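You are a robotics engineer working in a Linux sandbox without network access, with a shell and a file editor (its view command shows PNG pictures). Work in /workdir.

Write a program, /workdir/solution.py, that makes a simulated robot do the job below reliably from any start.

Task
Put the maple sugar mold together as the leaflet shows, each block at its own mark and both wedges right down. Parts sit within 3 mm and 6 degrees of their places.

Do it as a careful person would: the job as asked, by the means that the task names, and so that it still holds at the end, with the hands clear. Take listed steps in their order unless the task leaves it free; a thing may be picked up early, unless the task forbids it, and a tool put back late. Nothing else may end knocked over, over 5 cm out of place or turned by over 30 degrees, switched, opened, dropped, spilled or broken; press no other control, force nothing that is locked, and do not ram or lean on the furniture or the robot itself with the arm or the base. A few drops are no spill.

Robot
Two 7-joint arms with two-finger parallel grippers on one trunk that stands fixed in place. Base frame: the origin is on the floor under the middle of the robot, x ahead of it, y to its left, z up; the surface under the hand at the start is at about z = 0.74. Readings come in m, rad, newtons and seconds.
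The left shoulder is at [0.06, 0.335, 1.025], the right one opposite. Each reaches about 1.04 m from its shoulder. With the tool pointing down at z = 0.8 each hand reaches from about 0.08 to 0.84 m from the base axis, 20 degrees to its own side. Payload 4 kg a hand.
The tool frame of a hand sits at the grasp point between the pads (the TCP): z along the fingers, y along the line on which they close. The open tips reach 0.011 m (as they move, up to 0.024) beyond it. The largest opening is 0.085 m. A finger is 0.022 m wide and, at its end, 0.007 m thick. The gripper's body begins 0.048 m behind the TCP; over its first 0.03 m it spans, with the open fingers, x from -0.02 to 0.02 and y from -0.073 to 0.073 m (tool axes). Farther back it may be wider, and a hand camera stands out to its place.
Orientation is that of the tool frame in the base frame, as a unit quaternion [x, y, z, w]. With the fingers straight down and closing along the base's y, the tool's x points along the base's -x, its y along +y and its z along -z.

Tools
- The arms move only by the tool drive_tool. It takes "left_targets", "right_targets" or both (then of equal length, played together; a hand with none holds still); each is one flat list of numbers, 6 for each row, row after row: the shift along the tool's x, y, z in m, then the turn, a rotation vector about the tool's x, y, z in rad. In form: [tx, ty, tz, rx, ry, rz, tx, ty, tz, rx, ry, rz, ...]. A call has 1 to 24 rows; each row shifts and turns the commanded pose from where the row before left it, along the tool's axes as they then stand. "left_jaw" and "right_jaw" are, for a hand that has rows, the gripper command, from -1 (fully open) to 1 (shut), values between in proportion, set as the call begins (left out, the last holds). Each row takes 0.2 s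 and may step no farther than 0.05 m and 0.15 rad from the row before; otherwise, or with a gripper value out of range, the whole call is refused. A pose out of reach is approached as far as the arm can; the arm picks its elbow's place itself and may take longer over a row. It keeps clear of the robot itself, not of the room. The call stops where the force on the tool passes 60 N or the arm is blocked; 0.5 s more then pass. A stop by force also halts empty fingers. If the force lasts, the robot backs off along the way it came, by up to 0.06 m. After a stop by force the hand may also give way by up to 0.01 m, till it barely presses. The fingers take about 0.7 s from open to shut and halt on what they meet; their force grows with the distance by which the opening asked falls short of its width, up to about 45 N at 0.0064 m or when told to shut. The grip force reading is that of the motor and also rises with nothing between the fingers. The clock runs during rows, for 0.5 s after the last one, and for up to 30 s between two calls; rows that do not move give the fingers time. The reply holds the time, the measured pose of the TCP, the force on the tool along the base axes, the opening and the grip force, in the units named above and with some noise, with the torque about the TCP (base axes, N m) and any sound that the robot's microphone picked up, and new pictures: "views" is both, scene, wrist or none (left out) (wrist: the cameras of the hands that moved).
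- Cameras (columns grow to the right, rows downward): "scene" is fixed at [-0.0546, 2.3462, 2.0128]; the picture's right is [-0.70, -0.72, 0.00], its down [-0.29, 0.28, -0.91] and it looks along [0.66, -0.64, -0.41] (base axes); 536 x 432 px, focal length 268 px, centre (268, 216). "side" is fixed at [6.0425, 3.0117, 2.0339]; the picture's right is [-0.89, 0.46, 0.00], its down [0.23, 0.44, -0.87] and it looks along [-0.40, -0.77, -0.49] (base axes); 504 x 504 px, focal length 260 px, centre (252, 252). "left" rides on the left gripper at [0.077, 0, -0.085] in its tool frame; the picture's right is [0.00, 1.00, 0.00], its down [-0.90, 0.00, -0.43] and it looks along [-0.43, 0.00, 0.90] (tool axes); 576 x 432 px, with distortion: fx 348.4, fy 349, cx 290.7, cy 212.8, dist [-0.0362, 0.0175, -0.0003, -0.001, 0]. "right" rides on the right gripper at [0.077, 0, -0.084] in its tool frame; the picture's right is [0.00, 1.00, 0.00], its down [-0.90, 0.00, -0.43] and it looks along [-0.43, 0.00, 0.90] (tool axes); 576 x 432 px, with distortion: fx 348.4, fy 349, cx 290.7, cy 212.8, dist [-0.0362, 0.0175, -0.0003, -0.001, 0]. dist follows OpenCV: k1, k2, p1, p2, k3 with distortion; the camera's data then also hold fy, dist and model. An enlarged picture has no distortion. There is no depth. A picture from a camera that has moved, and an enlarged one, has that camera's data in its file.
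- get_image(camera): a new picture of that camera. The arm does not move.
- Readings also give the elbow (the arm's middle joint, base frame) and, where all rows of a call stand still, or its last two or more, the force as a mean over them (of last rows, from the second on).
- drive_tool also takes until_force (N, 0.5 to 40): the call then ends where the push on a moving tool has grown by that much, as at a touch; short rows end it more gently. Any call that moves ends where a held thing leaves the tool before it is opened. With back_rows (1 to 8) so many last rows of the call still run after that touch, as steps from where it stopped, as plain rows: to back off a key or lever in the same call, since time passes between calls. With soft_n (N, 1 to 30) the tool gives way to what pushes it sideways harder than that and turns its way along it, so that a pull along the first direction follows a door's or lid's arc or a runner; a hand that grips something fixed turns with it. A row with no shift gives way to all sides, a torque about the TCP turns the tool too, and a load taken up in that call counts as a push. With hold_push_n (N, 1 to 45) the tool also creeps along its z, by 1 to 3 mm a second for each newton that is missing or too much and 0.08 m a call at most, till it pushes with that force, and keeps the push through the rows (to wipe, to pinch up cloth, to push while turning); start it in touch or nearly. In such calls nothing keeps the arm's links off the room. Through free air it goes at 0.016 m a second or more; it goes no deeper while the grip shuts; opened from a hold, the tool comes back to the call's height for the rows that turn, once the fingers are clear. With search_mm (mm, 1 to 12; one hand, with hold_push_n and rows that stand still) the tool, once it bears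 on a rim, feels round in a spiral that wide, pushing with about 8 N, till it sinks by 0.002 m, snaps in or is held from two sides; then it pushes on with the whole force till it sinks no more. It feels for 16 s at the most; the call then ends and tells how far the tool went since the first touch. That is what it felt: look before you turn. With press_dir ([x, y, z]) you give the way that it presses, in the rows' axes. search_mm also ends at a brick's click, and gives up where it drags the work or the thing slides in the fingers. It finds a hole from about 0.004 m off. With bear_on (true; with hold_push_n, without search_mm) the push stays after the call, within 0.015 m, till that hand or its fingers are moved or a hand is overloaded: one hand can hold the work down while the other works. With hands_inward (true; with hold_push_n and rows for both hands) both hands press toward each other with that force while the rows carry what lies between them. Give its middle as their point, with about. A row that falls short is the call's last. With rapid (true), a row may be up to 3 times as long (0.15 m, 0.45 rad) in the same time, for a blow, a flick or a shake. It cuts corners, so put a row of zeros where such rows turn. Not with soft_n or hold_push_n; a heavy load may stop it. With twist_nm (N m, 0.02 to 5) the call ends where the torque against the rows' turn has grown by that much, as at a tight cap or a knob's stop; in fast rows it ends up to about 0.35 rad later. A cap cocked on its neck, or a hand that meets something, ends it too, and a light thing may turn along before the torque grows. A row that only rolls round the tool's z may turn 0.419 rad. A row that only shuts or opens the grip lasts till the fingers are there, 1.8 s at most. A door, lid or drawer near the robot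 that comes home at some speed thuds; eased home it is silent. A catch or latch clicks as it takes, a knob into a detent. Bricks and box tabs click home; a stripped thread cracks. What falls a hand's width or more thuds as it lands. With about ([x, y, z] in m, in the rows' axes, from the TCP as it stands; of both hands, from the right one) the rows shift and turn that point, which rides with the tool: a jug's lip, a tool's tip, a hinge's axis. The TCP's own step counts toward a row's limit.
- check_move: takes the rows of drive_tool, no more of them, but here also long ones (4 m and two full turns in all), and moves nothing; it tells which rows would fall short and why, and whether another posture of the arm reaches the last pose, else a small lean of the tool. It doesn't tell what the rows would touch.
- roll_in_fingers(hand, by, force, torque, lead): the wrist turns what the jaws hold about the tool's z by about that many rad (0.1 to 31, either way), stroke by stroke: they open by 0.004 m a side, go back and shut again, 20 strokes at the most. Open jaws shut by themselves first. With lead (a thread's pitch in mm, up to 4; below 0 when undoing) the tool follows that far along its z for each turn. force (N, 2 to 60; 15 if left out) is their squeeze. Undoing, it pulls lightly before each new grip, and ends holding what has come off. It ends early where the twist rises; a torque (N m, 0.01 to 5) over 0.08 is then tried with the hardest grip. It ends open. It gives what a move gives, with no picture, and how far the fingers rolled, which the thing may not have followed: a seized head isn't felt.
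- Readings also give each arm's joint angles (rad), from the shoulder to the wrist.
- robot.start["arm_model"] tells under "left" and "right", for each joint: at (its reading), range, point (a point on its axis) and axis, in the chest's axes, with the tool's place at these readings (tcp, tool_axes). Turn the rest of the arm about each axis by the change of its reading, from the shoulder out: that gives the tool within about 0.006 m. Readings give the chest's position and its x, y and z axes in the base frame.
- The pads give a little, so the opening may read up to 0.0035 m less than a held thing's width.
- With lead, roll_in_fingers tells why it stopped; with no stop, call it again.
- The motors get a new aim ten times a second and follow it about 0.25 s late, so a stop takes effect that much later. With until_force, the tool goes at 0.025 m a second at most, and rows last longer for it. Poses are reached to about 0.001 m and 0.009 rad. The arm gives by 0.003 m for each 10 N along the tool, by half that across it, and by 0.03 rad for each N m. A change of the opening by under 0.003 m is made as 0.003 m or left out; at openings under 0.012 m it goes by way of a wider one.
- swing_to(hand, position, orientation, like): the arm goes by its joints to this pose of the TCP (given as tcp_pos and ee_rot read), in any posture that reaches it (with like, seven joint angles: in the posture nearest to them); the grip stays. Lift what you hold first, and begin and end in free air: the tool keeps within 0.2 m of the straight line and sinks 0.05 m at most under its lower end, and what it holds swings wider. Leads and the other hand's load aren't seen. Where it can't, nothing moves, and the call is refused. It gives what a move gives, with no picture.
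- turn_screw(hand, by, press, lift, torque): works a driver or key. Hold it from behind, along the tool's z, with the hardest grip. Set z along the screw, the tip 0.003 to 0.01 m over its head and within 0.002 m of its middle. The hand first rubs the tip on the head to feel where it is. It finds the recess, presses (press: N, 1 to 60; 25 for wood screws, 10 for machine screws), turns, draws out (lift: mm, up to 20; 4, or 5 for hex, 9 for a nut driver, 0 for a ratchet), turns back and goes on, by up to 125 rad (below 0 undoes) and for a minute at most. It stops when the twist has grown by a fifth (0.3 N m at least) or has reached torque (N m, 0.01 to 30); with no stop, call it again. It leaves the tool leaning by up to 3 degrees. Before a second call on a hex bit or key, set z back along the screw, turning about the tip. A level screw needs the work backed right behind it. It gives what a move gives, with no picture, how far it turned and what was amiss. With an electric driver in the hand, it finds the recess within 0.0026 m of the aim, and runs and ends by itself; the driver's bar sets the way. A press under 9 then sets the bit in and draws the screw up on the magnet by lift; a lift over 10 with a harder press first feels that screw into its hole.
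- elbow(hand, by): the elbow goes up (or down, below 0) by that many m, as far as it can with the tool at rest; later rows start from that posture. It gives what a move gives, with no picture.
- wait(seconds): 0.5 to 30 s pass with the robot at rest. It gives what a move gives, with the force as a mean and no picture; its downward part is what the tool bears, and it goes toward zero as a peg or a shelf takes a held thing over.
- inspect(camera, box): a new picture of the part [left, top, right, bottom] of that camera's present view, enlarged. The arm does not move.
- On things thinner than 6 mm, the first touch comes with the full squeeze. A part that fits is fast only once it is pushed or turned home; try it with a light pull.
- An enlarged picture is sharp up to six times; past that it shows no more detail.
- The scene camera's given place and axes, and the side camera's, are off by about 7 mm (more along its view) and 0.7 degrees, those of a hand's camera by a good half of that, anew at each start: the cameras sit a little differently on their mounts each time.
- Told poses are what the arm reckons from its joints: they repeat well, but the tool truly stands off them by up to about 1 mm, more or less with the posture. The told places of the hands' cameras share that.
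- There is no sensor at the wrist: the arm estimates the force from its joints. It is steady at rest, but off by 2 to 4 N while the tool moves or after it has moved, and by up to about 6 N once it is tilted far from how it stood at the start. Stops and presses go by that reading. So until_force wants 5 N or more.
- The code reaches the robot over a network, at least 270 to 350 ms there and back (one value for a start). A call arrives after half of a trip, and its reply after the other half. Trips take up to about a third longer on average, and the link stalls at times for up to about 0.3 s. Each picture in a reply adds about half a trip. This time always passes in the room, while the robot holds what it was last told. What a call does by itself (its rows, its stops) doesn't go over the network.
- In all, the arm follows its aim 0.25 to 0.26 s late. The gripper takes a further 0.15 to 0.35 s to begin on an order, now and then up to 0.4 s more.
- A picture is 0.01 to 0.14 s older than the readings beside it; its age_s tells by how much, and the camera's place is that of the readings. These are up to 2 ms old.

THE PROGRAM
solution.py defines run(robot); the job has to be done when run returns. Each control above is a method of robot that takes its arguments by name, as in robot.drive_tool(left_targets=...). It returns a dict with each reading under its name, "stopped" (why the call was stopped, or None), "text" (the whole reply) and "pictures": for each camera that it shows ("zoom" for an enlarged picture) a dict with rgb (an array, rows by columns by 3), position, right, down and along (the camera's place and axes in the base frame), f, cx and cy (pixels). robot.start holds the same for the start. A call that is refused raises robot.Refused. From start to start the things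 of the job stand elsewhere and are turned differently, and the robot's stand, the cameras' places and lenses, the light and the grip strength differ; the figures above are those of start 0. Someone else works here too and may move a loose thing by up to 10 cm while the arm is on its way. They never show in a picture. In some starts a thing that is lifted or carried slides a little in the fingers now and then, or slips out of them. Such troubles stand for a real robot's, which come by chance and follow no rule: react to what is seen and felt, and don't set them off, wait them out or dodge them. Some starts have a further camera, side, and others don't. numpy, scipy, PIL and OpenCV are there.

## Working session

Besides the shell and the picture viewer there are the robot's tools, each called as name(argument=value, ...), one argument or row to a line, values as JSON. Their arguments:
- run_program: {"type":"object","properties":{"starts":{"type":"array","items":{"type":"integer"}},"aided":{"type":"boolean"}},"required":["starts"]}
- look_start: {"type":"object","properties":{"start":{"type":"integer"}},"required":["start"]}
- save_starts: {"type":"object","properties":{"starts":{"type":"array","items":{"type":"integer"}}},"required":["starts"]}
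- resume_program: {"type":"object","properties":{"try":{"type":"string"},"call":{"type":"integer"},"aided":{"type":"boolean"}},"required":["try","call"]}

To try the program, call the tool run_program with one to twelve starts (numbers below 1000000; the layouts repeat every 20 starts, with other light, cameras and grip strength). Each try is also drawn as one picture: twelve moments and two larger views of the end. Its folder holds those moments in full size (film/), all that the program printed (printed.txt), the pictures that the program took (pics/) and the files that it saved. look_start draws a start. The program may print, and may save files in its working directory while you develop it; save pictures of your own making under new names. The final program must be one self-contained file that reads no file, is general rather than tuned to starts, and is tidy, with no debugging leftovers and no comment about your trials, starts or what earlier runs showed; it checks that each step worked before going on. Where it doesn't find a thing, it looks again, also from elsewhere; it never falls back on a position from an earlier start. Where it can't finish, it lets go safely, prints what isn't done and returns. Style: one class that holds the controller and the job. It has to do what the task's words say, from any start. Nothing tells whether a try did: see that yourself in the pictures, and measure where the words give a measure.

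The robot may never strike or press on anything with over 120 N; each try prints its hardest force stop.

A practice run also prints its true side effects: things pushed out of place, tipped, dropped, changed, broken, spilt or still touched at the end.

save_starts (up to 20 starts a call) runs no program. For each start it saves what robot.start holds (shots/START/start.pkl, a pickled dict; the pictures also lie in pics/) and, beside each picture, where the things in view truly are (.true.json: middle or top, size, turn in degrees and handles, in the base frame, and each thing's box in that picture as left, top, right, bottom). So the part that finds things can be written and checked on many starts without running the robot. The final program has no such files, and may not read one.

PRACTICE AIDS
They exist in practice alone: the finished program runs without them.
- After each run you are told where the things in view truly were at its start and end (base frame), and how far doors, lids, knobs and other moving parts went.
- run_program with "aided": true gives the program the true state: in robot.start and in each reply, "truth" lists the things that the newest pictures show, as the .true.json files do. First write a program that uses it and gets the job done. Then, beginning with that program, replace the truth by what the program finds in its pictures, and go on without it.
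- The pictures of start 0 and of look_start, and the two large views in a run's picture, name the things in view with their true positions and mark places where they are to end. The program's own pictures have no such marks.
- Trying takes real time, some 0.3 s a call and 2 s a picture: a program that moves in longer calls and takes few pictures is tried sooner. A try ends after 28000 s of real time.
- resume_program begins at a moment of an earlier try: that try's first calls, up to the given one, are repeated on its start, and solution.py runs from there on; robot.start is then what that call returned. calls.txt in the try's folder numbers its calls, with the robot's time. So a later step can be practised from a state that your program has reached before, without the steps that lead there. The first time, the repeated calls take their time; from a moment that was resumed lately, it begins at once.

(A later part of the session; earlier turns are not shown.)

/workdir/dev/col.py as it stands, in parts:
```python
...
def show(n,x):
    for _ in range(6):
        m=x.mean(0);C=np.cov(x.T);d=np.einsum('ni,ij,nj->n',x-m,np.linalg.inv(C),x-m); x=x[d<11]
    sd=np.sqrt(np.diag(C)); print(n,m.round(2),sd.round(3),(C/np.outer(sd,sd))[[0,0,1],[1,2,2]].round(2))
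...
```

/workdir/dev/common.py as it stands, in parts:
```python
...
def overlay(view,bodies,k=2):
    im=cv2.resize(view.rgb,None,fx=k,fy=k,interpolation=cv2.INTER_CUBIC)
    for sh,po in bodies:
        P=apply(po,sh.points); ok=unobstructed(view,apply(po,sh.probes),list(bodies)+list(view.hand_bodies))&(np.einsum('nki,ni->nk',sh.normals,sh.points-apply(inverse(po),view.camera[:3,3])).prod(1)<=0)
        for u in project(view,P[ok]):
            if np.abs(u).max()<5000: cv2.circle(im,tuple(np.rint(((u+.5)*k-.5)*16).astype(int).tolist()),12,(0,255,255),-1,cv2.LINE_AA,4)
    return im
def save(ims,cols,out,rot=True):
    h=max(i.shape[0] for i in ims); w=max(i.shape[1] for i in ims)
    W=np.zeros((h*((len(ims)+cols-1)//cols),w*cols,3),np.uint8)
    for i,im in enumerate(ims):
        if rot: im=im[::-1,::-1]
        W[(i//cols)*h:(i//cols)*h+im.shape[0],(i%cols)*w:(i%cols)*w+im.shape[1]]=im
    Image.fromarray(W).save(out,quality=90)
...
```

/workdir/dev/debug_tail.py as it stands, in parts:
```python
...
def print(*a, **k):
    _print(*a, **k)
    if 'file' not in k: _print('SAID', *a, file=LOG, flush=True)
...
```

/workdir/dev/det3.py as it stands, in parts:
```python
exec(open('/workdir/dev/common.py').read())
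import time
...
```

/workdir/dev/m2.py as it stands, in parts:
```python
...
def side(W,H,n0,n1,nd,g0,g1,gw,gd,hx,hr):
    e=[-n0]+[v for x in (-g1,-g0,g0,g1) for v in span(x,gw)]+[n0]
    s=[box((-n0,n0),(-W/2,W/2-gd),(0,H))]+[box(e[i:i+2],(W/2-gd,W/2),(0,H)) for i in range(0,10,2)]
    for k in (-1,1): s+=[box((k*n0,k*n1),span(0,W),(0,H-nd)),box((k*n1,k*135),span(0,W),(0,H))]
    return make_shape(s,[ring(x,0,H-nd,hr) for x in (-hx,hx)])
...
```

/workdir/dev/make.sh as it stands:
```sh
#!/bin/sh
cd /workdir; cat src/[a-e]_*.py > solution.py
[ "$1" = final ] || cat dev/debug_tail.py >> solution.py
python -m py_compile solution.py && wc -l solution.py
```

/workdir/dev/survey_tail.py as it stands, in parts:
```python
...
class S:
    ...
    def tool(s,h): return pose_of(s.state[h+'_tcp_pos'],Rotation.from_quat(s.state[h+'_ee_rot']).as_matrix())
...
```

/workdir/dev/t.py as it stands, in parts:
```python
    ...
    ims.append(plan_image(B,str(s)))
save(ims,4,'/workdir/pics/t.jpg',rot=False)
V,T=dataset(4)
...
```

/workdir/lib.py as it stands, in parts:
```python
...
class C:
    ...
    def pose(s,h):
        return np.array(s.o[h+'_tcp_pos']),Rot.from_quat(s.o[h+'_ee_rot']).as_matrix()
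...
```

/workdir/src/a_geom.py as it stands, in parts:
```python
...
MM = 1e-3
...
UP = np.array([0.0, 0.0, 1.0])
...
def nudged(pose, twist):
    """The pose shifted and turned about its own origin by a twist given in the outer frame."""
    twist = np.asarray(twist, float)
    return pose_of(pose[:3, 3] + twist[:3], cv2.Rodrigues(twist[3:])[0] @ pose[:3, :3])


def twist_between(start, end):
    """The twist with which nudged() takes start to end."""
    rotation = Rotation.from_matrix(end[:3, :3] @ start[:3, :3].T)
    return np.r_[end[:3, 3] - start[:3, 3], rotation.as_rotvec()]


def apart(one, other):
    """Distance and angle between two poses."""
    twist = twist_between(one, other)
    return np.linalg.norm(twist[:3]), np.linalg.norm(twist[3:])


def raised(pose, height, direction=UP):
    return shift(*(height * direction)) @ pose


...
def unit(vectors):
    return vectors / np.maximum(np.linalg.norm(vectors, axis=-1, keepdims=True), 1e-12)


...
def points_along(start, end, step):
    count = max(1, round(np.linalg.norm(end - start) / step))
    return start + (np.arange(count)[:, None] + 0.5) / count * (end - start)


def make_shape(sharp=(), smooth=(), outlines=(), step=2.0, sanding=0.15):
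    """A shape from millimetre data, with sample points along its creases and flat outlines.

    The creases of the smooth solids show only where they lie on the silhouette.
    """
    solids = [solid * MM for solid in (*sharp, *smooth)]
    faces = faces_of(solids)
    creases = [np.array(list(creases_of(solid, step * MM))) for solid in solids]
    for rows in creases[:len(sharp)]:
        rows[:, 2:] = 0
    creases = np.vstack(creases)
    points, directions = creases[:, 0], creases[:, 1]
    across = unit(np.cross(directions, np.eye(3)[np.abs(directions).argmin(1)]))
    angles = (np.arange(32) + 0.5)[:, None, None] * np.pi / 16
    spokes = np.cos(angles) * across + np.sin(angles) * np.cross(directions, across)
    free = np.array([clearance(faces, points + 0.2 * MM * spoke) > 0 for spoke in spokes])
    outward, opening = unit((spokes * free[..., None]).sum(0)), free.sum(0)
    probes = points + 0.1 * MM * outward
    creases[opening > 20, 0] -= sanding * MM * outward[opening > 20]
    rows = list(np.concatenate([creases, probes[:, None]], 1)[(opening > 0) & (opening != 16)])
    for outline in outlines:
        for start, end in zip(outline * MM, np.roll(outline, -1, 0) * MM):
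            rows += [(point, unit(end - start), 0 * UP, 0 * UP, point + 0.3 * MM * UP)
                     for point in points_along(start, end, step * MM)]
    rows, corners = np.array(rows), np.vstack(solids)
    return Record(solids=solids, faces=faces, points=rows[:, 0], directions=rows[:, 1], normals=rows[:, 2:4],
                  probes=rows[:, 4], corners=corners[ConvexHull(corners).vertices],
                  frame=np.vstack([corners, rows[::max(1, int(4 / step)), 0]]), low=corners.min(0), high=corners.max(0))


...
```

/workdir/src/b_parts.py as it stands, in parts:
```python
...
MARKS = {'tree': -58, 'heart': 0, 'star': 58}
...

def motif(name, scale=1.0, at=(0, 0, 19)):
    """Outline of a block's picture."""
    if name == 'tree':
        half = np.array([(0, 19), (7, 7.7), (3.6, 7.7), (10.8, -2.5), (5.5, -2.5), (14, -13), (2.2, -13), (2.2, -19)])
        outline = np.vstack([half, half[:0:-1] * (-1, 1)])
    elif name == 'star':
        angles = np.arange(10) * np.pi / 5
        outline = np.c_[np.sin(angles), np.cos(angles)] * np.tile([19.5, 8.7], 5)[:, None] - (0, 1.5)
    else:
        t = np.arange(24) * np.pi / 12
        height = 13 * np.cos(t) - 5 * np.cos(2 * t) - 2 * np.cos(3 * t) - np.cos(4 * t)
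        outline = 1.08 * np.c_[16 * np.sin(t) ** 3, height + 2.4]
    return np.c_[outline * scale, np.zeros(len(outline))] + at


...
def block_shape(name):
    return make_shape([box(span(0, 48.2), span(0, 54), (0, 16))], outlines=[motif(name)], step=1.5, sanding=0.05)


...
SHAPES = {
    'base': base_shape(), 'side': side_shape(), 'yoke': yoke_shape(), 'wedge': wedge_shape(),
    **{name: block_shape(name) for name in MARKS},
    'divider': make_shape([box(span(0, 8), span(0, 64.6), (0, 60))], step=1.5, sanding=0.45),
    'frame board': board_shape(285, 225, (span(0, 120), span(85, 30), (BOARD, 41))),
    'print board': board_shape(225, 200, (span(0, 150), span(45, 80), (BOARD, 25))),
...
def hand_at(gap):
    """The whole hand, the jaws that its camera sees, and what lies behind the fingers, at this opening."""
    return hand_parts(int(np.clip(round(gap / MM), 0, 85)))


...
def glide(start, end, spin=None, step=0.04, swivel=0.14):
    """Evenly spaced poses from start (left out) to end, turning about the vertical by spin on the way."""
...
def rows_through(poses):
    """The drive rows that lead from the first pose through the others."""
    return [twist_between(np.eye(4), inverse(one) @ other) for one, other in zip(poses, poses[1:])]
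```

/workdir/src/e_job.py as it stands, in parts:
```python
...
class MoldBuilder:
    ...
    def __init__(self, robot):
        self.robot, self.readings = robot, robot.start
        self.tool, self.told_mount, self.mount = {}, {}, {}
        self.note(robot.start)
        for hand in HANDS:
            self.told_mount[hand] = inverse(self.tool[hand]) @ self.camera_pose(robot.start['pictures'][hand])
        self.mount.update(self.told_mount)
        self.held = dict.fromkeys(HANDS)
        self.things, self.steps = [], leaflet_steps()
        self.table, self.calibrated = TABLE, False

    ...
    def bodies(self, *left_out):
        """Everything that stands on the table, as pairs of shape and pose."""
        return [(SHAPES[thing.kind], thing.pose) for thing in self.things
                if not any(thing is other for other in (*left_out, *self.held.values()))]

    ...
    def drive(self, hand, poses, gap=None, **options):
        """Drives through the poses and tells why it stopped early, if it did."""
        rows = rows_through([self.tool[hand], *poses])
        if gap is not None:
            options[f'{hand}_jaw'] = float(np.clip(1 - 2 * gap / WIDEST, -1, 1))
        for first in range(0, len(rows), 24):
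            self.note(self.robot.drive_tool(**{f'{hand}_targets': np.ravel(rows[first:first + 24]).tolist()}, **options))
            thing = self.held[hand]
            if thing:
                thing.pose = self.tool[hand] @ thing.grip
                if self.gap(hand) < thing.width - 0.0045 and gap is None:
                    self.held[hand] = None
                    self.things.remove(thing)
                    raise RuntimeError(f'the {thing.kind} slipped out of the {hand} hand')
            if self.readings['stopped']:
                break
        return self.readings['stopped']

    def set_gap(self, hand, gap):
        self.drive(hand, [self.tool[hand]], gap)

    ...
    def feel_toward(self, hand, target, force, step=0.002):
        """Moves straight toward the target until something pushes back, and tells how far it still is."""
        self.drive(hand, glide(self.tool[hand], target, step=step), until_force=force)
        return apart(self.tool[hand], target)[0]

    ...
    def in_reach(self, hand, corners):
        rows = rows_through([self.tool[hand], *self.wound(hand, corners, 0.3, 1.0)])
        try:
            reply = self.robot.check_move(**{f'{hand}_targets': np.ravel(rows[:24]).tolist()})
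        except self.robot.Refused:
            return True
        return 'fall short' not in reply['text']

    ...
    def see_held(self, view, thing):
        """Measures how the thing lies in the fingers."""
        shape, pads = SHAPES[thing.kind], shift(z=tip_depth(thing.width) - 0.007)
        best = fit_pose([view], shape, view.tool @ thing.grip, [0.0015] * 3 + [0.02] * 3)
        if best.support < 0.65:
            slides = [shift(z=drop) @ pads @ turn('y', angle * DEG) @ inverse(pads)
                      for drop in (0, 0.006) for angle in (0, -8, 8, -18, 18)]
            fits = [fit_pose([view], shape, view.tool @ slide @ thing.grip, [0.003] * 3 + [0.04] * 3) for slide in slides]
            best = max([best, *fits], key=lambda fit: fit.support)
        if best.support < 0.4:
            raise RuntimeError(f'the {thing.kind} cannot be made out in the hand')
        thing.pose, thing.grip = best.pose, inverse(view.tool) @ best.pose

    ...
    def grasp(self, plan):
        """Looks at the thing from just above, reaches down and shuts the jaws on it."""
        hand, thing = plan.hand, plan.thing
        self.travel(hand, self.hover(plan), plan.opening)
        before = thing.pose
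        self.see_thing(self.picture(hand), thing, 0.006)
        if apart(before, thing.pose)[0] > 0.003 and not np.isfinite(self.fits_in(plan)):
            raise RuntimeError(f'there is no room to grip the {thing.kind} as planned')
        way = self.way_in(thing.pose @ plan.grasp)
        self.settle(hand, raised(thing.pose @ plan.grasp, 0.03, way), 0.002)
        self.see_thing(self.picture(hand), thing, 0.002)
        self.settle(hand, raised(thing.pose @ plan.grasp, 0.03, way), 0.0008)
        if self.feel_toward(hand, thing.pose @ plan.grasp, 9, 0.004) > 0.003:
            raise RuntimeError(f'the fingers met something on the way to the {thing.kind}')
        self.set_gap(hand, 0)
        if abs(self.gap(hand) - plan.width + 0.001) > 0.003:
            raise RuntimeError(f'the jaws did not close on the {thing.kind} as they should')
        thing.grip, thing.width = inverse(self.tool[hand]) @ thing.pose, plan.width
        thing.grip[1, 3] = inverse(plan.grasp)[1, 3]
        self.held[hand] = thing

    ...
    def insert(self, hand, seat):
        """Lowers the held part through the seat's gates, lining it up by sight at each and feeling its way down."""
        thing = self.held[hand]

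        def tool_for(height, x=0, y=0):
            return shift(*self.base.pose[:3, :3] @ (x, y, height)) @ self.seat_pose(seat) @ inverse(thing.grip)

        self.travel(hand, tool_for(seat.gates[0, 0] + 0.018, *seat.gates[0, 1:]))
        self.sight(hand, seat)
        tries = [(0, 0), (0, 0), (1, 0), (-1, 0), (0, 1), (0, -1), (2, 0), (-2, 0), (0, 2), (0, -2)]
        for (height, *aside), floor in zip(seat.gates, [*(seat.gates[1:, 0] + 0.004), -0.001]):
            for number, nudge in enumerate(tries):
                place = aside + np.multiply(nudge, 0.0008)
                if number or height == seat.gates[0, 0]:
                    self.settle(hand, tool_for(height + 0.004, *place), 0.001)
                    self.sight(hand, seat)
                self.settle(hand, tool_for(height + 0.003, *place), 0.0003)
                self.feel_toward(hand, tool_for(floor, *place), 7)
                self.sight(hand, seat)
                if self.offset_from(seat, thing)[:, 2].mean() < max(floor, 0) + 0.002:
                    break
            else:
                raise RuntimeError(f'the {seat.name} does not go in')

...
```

```bash
cd /workdir; cat >> dev/common.py <<'E'
def rundir(r,s): return glob.glob(f'/workdir/runs/{r:03d}_start{s}*')[0]
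def runview(r,s,n):
    d=rundir(r,s); f=sorted(glob.glob(d+'/pics/*_zoom.png'),key=lambda f:int(os.path.basename(f).split('_')[0]))[n-1]; p=pickle.load(open(d+'/v%03d.pkl'%n,'rb'))
    rgb=np.array(Image.open(f).convert('RGB')); v=Record(rgb=rgb,image=cv2.GaussianBlur(rgb.astype(np.float32),(0,0),0.7),**p)
    v.hand_bodies=[(hand_at(v.gap).jaws,v.tool)]; return v
E
cat > dev/show.py <<'E'
# show.py run start [raw] n n n
exec(open('/workdir/dev/common.py').read())
r,s=map(int,sys.argv[1:3]); ims=[]
for a in sys.argv[3:]:
    v=runview(r,s,int(a.strip('r'))); k=1.3
    im=overlay(v,[] if 'r' in a else [(SHAPES[b[0]],b[1]) for b in v.bodies],k)[::-1,::-1].copy(); cv2.putText(im,a,(5,25),0,.8,(255,255,255),2); ims.append(im)
save(ims,min(3,len(ims)) if len(ims)!=4 else 2,'/workdir/pics/t.jpg',rot=False)
E
python dev/show.py 8 0 16 22 23r 24r 25r 25
```

```text
(no output)
```

View /workdir/pics/t.jpg

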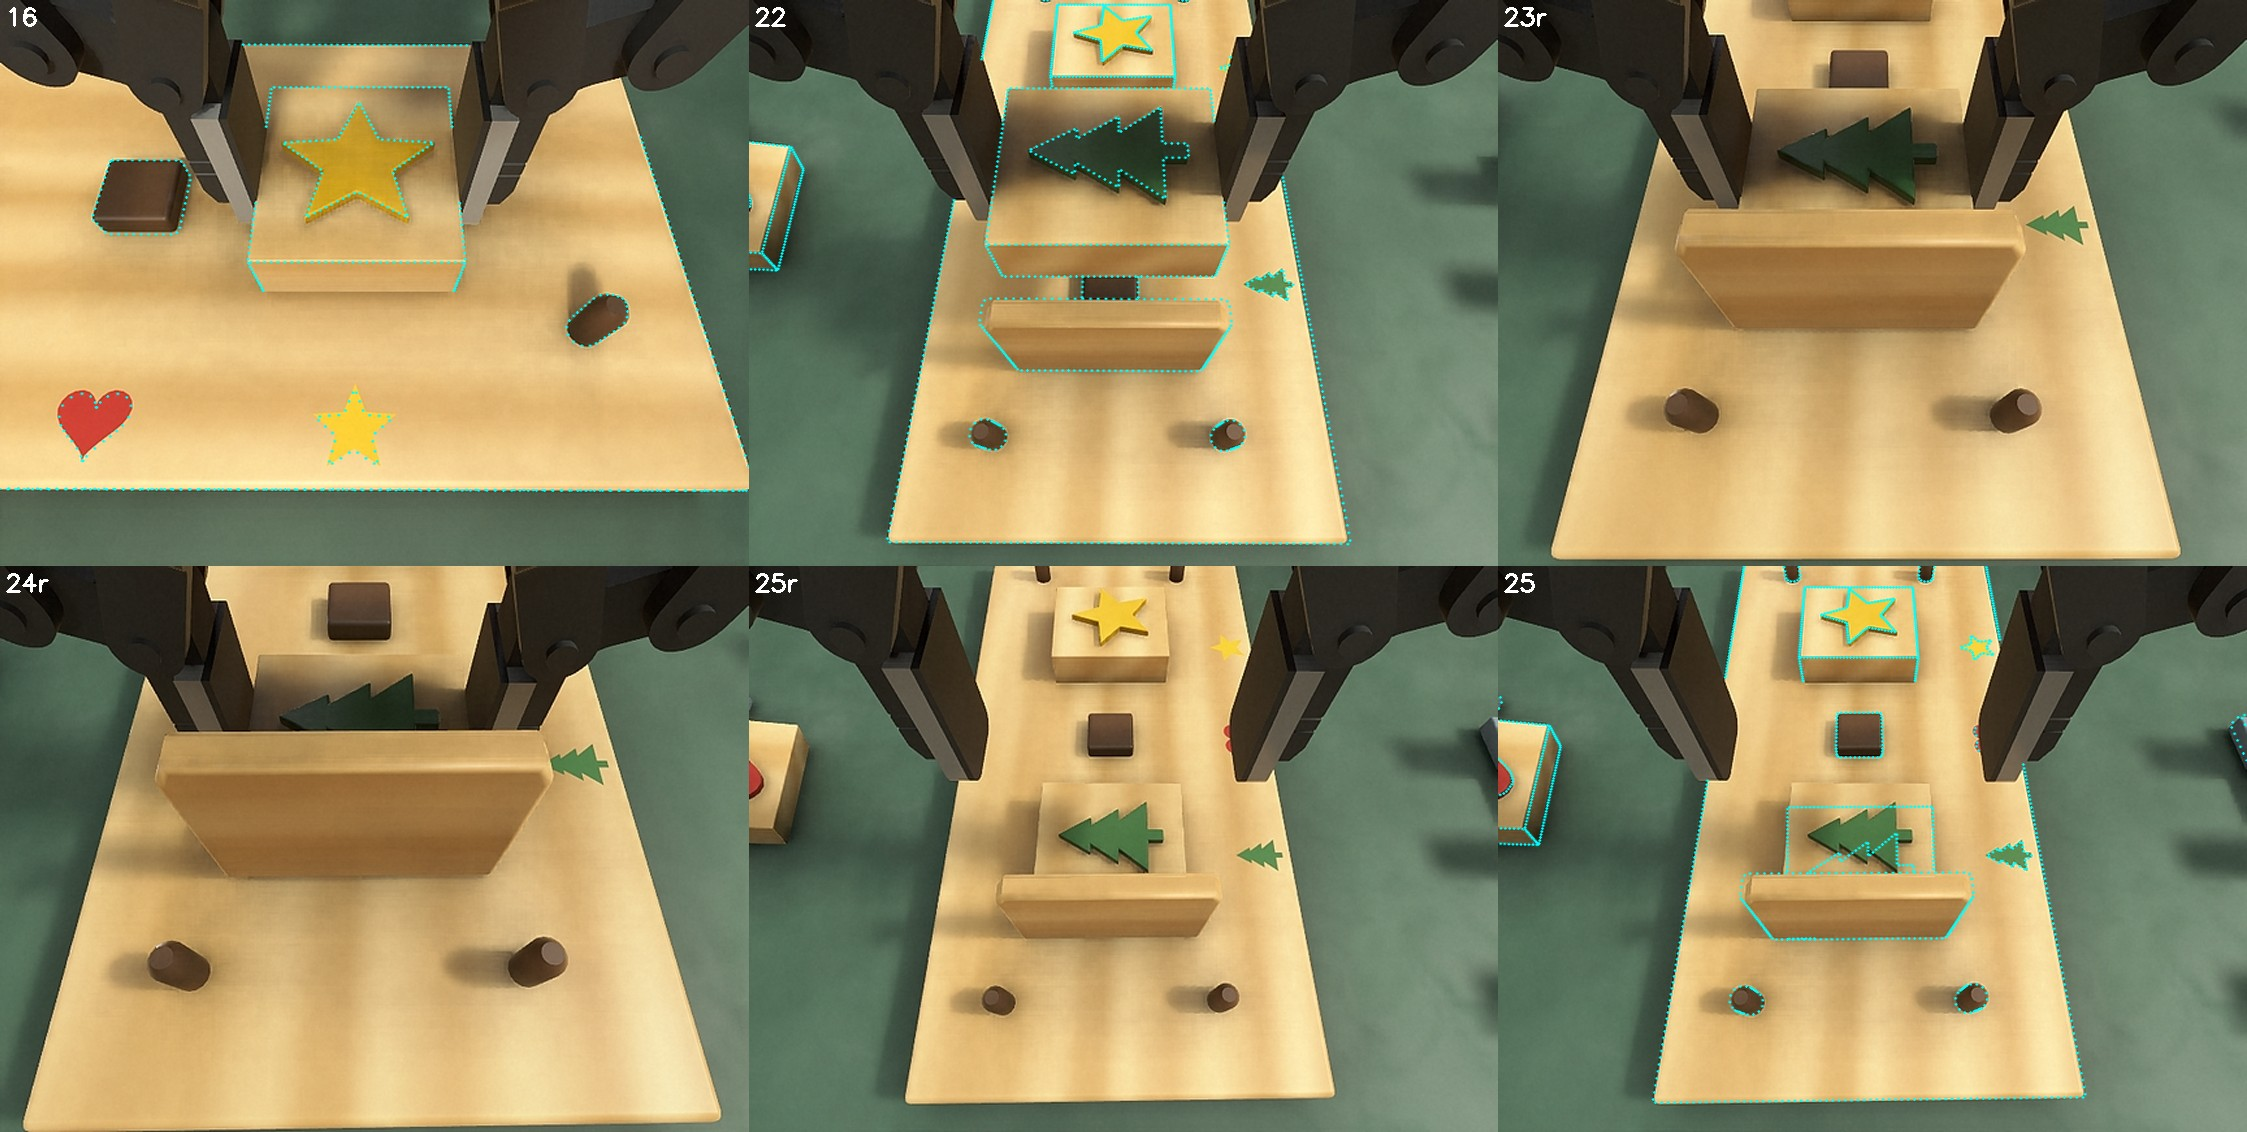

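```bash
cd /workdir; cat > dev/ed.py <<'E'
def edit(f,*pairs):
    p='/workdir/'+f; s=open(p).read()
    for a,b in zip(pairs[::2],pairs[1::2]):
        assert s.count(a)==1,(s.count(a),a)
        s=s.replace(a,b)
    open(p,'w').write(s)
def method(name,new,f='src/e_job.py',indent='    '):
    import re
    p='/workdir/'+f; s=open(p).read()
    a=s.index('\n'+indent+'def '+name+'(')+1
    m=re.compile(r'\n\n+(?='+indent+r'[^ \n])|\n\n+(?=[^ \n])').search(s,a)
    b=m.start() if m else len(s.rstrip('\n'))
    s=s[:a]+new.strip('\n')+s[b:] if new.strip() else s[:a].rstrip('\n')+s[b:]
    open(p,'w').write(s)
def function(f,name,new): method(name,new,f,'')
E
cat > dev/t.py <<'E'
exec(open('/workdir/dev/ed.py').read())
edit('src/a_geom.py','frame=np.vstack([corners, rows[::max(1, int(4 / step)), 0]]), low=corners.min(0), high=corners.max(0))',
 'frame=np.vstack([corners, [solid.mean(0) for solid in solids], rows[::max(1, int(4 / step)), 0]]),\n                  low=corners.min(0), high=corners.max(0))',
 'outlines=(), step=2.0, sanding=0.15):','outlines=(), relief=0.0, step=2.0, sanding=0.15):',
 'only where they lie on the silhouette.\n','only where they lie on the silhouette. With a relief, the outlines\n    (clockwise) stand that high, and show at their foot on the near side.\n',
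 '''            rows += [(point, unit(end - start), 0 * UP, 0 * UP, point + 0.3 * MM * UP)
                     for point in points_along(start, end, step * MM)]
''','''            way = unit(end - start)
            for top, normal in ((relief, UP), (0, -UP)) if relief else ((0, 0 * UP),):
                rows += [(point, way, normal, np.cross(UP, way), point + 0.3 * MM * UP)
                         for point in points_along(start, end, step * MM) + top * MM * UP]
''')
edit('src/b_parts.py','at=(0, 0, 19)','at=(0, 0, 16)','outlines=[motif(name)], step=1.5','outlines=[motif(name)], relief=3, step=1.5')
edit('src/e_job.py',"        self.mount.update(self.told_mount)\n","        self.mount.update(self.told_mount)\n        self.aim = dict(self.tool)\n",
 "rows = rows_through([self.tool[hand], *poses])","rows = rows_through([self.aim[hand], *poses])",
 """            thing = self.held[hand]
            if thing:
                thing.pose = self.tool[hand] @ thing.grip
""","""            self.follow_aim(hand, poses[:first + 24][-1])
            thing = self.held[hand]
            if thing:
                thing.pose = self.tool[hand] @ thing.grip
""",
 "    def set_gap(self, hand, gap):\n        self.drive(hand, [self.tool[hand]], gap)",
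 '''    def follow_aim(self, hand, asked):
        """Keeps track of the commanded pose, from which rows count; the tool itself scatters round it."""
        error = twist_between(asked, self.tool[hand])
        lost = self.readings['stopped'] or np.linalg.norm(error[:3]) > 0.004
        self.aim[hand] = nudged(asked, error * (1 if lost else 0.2))

    def set_gap(self, hand, gap):
        self.drive(hand, [self.aim[hand]], gap)''',
 "rows = rows_through([self.tool[hand], *self.wound","rows = rows_through([self.aim[hand], *self.wound",
 "self.drive(hand, glide(self.tool[hand], target, step=step), until_force=force)","self.drive(hand, glide(self.aim[hand], target, step=step), until_force=force)",
 "[0.0015] * 3 + [0.02] * 3)\n        if best.support","[0.0015] * 3 + [0.02] * 3, others)\n        if best.support",
 "shape, pads = SHAPES[thing.kind], shift","shape, others, pads = SHAPES[thing.kind], self.bodies(), shift",
 "[0.003] * 3 + [0.04] * 3) for slide in slides]\n            best = max([best, *fits], key=lambda fit: fit.support)",
 "[0.003] * 3 + [0.04] * 3, others)\n                    for slide in slides]\n            best = max([best, *fits], key=lambda fit: fit.support + 0.08 * (fit is best))",
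 "self.settle(hand, raised(thing.pose @ plan.grasp, 0.03, way), 0.002)","self.settle(hand, raised(thing.pose @ plan.grasp, 0.03, way))",
 "self.settle(hand, raised(thing.pose @ plan.grasp, 0.03, way), 0.0008)","self.settle(hand, raised(thing.pose @ plan.grasp, 0.03, way))",
 "self.settle(hand, tool_for(height + 0.004, *place), 0.001)","self.settle(hand, tool_for(height + 0.004, *place))",
 "self.settle(hand, tool_for(height + 0.003, *place), 0.0003)","self.settle(hand, tool_for(height + 0.003, *place))",
)
method('settle','''
    def settle(self, hand, target):
        """Goes gently to a nearby pose."""
        for _ in range(2):
            self.drive(hand, glide(self.aim[hand], target, step=0.012, swivel=0.05))
            if apart(self.tool[hand], target)[0] < 0.0015:
                return
''')
E
python dev/t.py; dev/make.sh; cat > dev/t.py <<'E'
exec(open('/workdir/dev/common.py').read())
for n in MARKS:
    o=motif(n); print(n,np.sum(o[:,0]*np.roll(o[:,1],-1)-o[:,1]*np.roll(o[:,0],-1)))
E
python dev/t.py
```

```text
1348 solution.py
tree -914.2600000000001
heart -1288.6188991917704
star -997.1776805141806
```

run_program(
  starts=[0,3],
)

```text
start 0: the program ran to its end; ended at 81 s after 28 calls; force stops 0; side effects: none; picture: runs/009_start0/film.png
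truly, at the start (base frame, m): mold base middle [0.504, -0.006, 0.771], turned -180.0 degrees; tree block middle [0.413, -0.384, 0.749], turned 95.0 degrees; heart block middle [0.522, -0.175, 0.756], turned -85.0 degrees; star block middle [0.525, -0.304, 0.76], turned 45.0 degrees; divider middle [0.61, -0.245, 0.783], turned -90.0 degrees; divider middle [0.61, -0.305, 0.783], turned -90.0 degrees; divider middle [0.61, -0.365, 0.783], turned -90.0 degrees; mold side middle [0.508, 0.32, 0.773], turned -90.0 degrees; yoke middle [0.62, 0.391, 0.773], turned 0.0 degrees; wedge middle [0.683, 0.354, 0.781], turned -90.0 degrees; mold side middle [0.56, 0.32, 0.773], turned 90.0 degrees; yoke middle [0.62, 0.247, 0.773], turned 0.0 degrees; wedge middle [0.683, 0.284, 0.781], turned -90.0 degrees; mold print board middle [0.565, -0.305, 0.752], turned -90.0 degrees; mold frame board middle [0.598, 0.32, 0.76], turned -90.0 degrees; sugar mold leaflet middle [0.847, 0.077, 0.873], turned -92.0 degrees
truly, at the end (base frame, m): mold base middle [0.504, -0.006, 0.771], turned -180.0 degrees; tree block middle [0.413, -0.384, 0.749], turned 95.0 degrees; heart block middle [0.522, -0.175, 0.756], turned -85.0 degrees; star block middle [0.509, -0.348, 0.76], turned 40.0 degrees; divider middle [0.61, -0.245, 0.783], turned -90.0 degrees; divider middle [0.61, -0.305, 0.783], turned -90.0 degrees; divider middle [0.61, -0.365, 0.783], turned -90.0 degrees; mold side middle [0.508, 0.32, 0.773], turned -90.0 degrees; yoke middle [0.62, 0.391, 0.773], turned 0.0 degrees; wedge middle [0.683, 0.354, 0.781], turned -90.0 degrees; mold side middle [0.56, 0.32, 0.773], turned 90.0 degrees; yoke middle [0.62, 0.247, 0.773], turned 0.0 degrees; wedge middle [0.683, 0.284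, 0.781], turned -90.0 degrees; mold print board middle [0.565, -0.305, 0.752], turned -90.0 degrees; battery charger middle [0.46, 0.78, 0.89], turned 90.0 degrees; mold frame board middle [0.598, 0.32, 0.76], turned -90.0 degrees
CRASH RuntimeError('the star is not where it was')
seated 0 t 80.3 cpu 32

start 3: the program ran to its end; ended at 276 s after 155 calls; force stops 0; side effects: sm side1 is still touched; picture: runs/009_start3/film.png
truly, at the start (base frame, m): mold base middle [0.565, -0.118, 0.771], turned -19.0 degrees; tree block middle [0.47, -0.457, 0.749], turned -126.0 degrees; heart block middle [0.572, -0.318, 0.76], turned -166.0 degrees; star block middle [0.557, -0.405, 0.76], turned -90.0 degrees; divider middle [0.66, -0.345, 0.783], turned -90.0 degrees; divider middle [0.66, -0.405, 0.783], turned -90.0 degrees; divider middle [0.66, -0.465, 0.783], turned -90.0 degrees; mold side middle [0.552, 0.207, 0.773], turned -88.0 degrees; yoke middle [0.647, 0.313, 0.768], turned -174.0 degrees; wedge middle [0.725, 0.249, 0.781], turned -88.0 degrees; mold side middle [0.604, 0.209, 0.773], turned 92.0 degrees; yoke middle [0.666, 0.139, 0.773], turned 2.0 degrees; wedge middle [0.728, 0.179, 0.781], turned -88.0 degrees; mold frame board middle [0.642, 0.211, 0.76], turned -88.0 degrees; mold print board middle [0.615, -0.405, 0.752], turned -90.0 degrees
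truly, at the end (base frame, m): mold base middle [0.477, -0.01, 0.771], turned -25.0 degrees; tree block middle [0.426, 0.017, 0.767], turned -25.0 degrees; heart block middle [0.478, -0.007, 0.767], turned -24.0 degrees; star block middle [0.531, -0.032, 0.767], turned -25.0 degrees; divider middle [0.66, -0.345, 0.783], turned -90.0 degrees; divider middle [0.66, -0.405, 0.783], turned -90.0 degrees; divider middle [0.66, -0.465, 0.783], turned -90.0 degrees; mold side middle [0.552, 0.207, 0.773], turned -88.0 degrees; yoke middle [0.647, 0.313, 0.768], turned -174.0 degrees; wedge middle [0.725, 0.249, 0.781], turned -88.0 degrees; mold side middle [0.464, -0.04, 0.8], turned -24.0 degrees; yoke middle [0.666, 0.139, 0.773], turned 2.0 degrees; wedge middle [0.728, 0.179, 0.781], turned -88.0 degrees; mold frame board middle [0.642, 0.211, 0.76], turned -88.0 degrees; mold print board middle [0.615, -0.405, 0.752], turned -90.0 degrees; sugar mold leaflet middle [0.855, -0.182, 0.873], turned -89.0 degrees
truly, parts that move: battery charger power button slides from 0 (shut) to 3 (open) mm: -0 at the start, -0 to -0 on the way, -0 at the end
CRASH RuntimeError('the mold is not where it was')
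seated 3 t 275.5 cpu 38
```

```bash
cd /workdir; grep -n -E "CHOOSE|SEATED" runs/009_start3/log.txt; sed -n '/CHOOSE base/,/CHOOSE [sth]/p' runs/009_start3/log.txt | cut -c1-170;  sed -n '/CHOOSE side/,$p' runs/009_start3/log.txt | cut -c1-170 | head -120
```

```text
40:CHOOSE base left None cost 1.08 of 600 tip [-87.    3.5  39.5] w 64 open 78 part 74 lean 0 0.5s
58:CHOOSE heart right heart block cost 0.96 of 1154 tip [0.  0.  4.5] w 54 open 76 part 64 lean 0 0.8s
93:SEATED heart block [ 0.24 -0.   -0.88] [ 0.48  0.21 -0.72]
94:CHOOSE star right star block cost 0.96 of 724 tip [0.  0.  4.5] w 54 open 76 part 64 lean 0 0.1s
151:SEATED star block [ 1.16  0.02 -1.3 ] [ 1.22  0.1  -1.04]
152:CHOOSE tree right tree block cost 1.22 of 380 tip [0.  0.  6.5] w 54 open 76 part 64 lean 3 0.1s
227:SEATED tree block [ 0.35  0.12 -0.69] [ 0.54  0.27 -0.41]
229:CHOOSE side left marked-edge side cost 0.66 of 2400 tip [-12.    0.   21.5] w 18 open 40 part 28 lean 0 0.7s
CHOOSE base left None cost 1.08 of 600 tip [-87.    3.5  39.5] w 64 open 78 part 74 lean 0 0.5s
  drive t74 l 14 err [-0.09 -0.69 -0.12  0.07 -0.25 -0.19] F [-0.9 -0.4  0.5] gap 79.2 q7 -0.4   
  pic 11 left
    fit base 0.90 526 [ 0.64  0.85 -0.05  0.48 -0.32 -0.07]
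    fit base 0.90 526 [ 0.65  0.86 -0.04  0.47 -0.33 -0.07]
  drive t76 l 4 err [ 0.14  0.2   0.13  0.07  0.12 -0.12] F [-0.9  0.3  0.8] gap 79.2 q7 -0.4   
  pic 12 left
    fit base 0.84 472 [ 0.   -0.22 -0.13  0.07 -0.04 -0.02]
  drive t78 l 1 err [ 0.07  0.67  0.47 -0.    0.16 -0.1 ] F [-0.9  0.2  1. ] gap 79.2 q7 -0.4   
  drive t81 l 8 err [-0.33  0.29 -0.53 -0.    0.16 -0.1 ] F [-0.6  0.2  1. ] gap 79.2 q7 -0.4 {'until_force': 9}  
  drive t83 l 1 err [ 0.84  0.13  0.17 -0.23  0.16 -0.08] F [-0.8  0.4  5.7] gap 64.8 q7 -0.4   
  drive t88 l 15 err [ 0.19  0.16 -1.18  0.19  0.27  0.26] F [-0.9 -0.1 -0.1] gap 64.8 q7 -0.3   
  drive t90 l 1 err [ 0.06 -0.37 -0.65  0.2  -0.14  0.08] F [-1.3 -0.6  2. ] gap 74.5 q7 -0.3   
  drive t92 l 6 err [-0.21 -0.62  0.   -0.13 -0.09  0.  ] F [ 0.2 -1.1  0.6] gap 74.5 q7 -0.3   
  pic 13 left
    fit base 0.90 503 [ 2.32 -0.89  1.01  0.35 -0.52 -0.99]
    fit base 0.91 503 [ 2.34 -0.91  1.03  0.35 -0.53 -1.  ]
  drive t97 l 14 err [-0.8   0.1  -0.4  -0.19 -0.13 -0.26] F [-1.3  0.   0.3] gap 74.5 q7 2.0   
CHOOSE heart right heart block cost 0.96 of 1154 tip [0.  0.  4.5] w 54 open 76 part 64 lean 0 0.8s
CHOOSE side left marked-edge side cost 0.66 of 2400 tip [-12.    0.   21.5] w 18 open 40 part 28 lean 0 0.7s
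  drive t242 l 28 err [-0.47 -0.41 -0.31 -0.03  0.16  0.1 ] F [-1.2  0.2  0.4] gap 40.3 q7 -1.9   
  pic 46 left
    fit side 0.97 336 [ 0.39  1.56  0.11  0.13  0.03 -0.02]
    fit side 0.97 336 [ 0.4   1.62  0.19  0.15  0.   -0.02]
  drive t244 l 4 err [-0.82  1.23 -0.8  -0.23  0.06 -0.04] F [-0.8  0.2  1.2] gap 40.3 q7 -1.9   
  drive t245 l 1 err [-0.12 -0.37 -0.5  -0.23  0.06 -0.04] F [-0.8  0.7  1. ] gap 40.3 q7 -1.9   
  pic 47 left
    fit side 0.97 258 [ 0.19  0.11  0.38  0.08 -0.06 -0.02]
  drive t247 l 1 err [-0.06 -0.02  0.44 -0.23  0.03 -0.02] F [-1.3  0.8  0.6] gap 40.3 q7 -1.9   
  drive t249 l 8 err [-0.61  0.18 -0.36  0.26  0.04 -0.02] F [-1.1  0.4  1.2] gap 40.3 q7 -1.9 {'until_force': 9}  
  drive t251 l 1 err [ 0.01  0.05 -0.49  0.21  0.03 -0.01] F [-1.2  1.   2.1] gap 18.0 q7 -1.9   
  drive t252 l 2 err [-0.2  0.3  0.1  0.   0.   0. ] F [-1.   0.5 -1.3] gap 18.0 q7 -1.9   
  pic 48 left
    fit side 0.93 151 [ 1.36 -1.24 -0.28  0.12  0.17 -0.09]
  drive t257 l 18 err [-0.67 -0.47 -0.83  0.15 -0.06  0.05] F [ 0.1  0.4 -0.8] gap 18.0 q7 -0.7   
  pic 49 left
    fit side 0.91 150 [ 0.02 -0.24  0.31 -0.41 -0.02  0.03]
    fit mold 0.89 700 [ 1.12  2.5   0.46  0.02 -0.04 -0.1 ]
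   offset [ 0.31 -2.07 61.81] [ 0.54 -0.89 62.86]
  drive t259 l 2 err [-0.19 -0.18 -0.89 -0.27 -0.03  0.29] F [-0.4  1.6  0. ] gap 18.0 q7 -0.7   
  pic 50 left
    fit side 0.92 151 [ 0.02 -0.11  0.02 -0.16 -0.01 -0.  ]
    fit mold 0.90 662 [ 0.15 -0.06  0.21  0.01 -0.01  0.04]
   offset [ 0.35  0.7  47.88] [ 0.65  1.91 49.19]
  drive t261 l 1 err [ 0.07 -0.5  -0.17  0.13 -0.14 -0.22] F [-0.7  0.3 -0.5] gap 18.0 q7 -0.7   
  drive t265 l 14 err [-0.04  0.14  0.32  0.04 -0.   -0.11] F [-1.5 -2.   0.8] gap 18.0 q7 -0.8 {'until_force': 7}  
  pic 51 left
    fit side 0.90 151 [ 0.05 -0.22  0.14 -0.3   0.15  0.04]
    fit mold 0.86 611 [-0.26  1.17  0.16 -0.06  0.04 -0.46]
   offset [ 1.62 -0.49 21.38] [ 1.87  1.39 21.68]
  drive t266 l 1 err [ 0.28 -0.83  0.9   0.14  0.05  0.05] F [-1.1 -1.6  0.2] gap 18.0 q7 -0.8   
  drive t268 l 11 err [ 0.01  0.07 17.68  0.03 -0.51  0.05] F [-0.6 -0.3  2.1] gap 18.0 q7 -0.8 {'until_force': 7} stopped in row 5 (left hand): the force on the tool cha
  pic 52 left
    fit side 0.89 151 [-0.01 -0.09  0.01 -0.22 -0.09 -0.  ]
    fit mold 0.81 328 [ 0.56  2.36 -0.33 -0.03 -0.03 -0.42]
   offset [ 1.16 -0.72 15.47] [ 2.09  1.61 18.56]
  drive t270 l 1 err [ 0.16 -0.45 -0.22 -0.14  0.71  0.12] F [-0.8 -2.2 -0.4] gap 18.0 q7 -0.7   
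  pic 53 left
    fit side 0.88 151 [ 0.03 -0.06  0.04 -0.06 -0.01 -0.  ]
    fit mold 0.89 129 [-0.37  1.24  0.12 -0.04 -0.03 -0.65]
   offset [ 1.13 -1.3  19.18] [ 2.75  2.55 22.07]
  drive t272 l 1 err [-0.26  0.35 -0.41  0.29  0.06 -0.18] F [-1.2 -0.2  0.6] gap 18.0 q7 -0.7   
  drive t274 l 11 err [ 0.05 -0.41 18.4  -0.25 -0.29 -0.18] F [-1.4  0.3  1.5] gap 18.0 q7 -0.7 {'until_force': 7} stopped in row 6 (left hand): the force on the tool cha
  pic 54 left
    fit side 0.89 152 [-0.04  0.03 -0.04 -0.06 -0.12 -0.01]
    fit mold 0.89 102 [ 0.47  2.31  2.16  0.01  0.03 -0.94]
   offset [ 0.32 -1.99 13.68] [ 3.74  1.35 17.44]
  drive t276 l 1 err [-0.54  0.42 -0.21  0.17  0.75  0.43] F [-0.7 -2.1 -2. ] gap 18.0 q7 -0.7   
  pic 55 left
    fit side 0.89 152 [ 0.07 -0.04  0.05 -0.06 -0.09 -0.01]
    fit mold 0.00 0 [ 0.  0.  0.  0. -0.  0.]
    fit mold 0.00 0 [ 0.  0.  0.  0. -0.  0.]
Traceback (most recent call last):
  File "solution.py", line 1345, in run
    job.build()
    ~~~~~~~~~^^
  File "solution.py", line 1271, in build
    self.fill(self.open_seats())
    ~~~~~~~~~^^^^^^^^^^^^^^^^^^^
  File "solution.py", line 1292, in g
    r = f(self, *a, **k)
  File "solution.py", line 1216, in fill
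    self.insert(hand, seat)
    ~~~~~~~~~~~^^^^^^^^^^^^
  File "solution.py", line 1193, in insert
    self.sight(hand, seat)
    ~~~~~~~~~~^^^^^^^^^^^^
  File "solution.py", line 1292, in g
    r = f(self, *a, **k)
  File "solution.py", line 1176, in sight
    self.see_mold(view, seat)
    ~~~~~~~~~~~~~^^^^^^^^^^^^
  File "solution.py", line 1292, in g
    r = f(self, *a, **k)
  File "solution.py", line 1054, in see_mold
    raise RuntimeError('the mold is not where it was')
RuntimeError: the mold is not where it was

SAID CRASH RuntimeError('the mold is not where it was')
SAID seated 3 t 275.5 cpu 38
```

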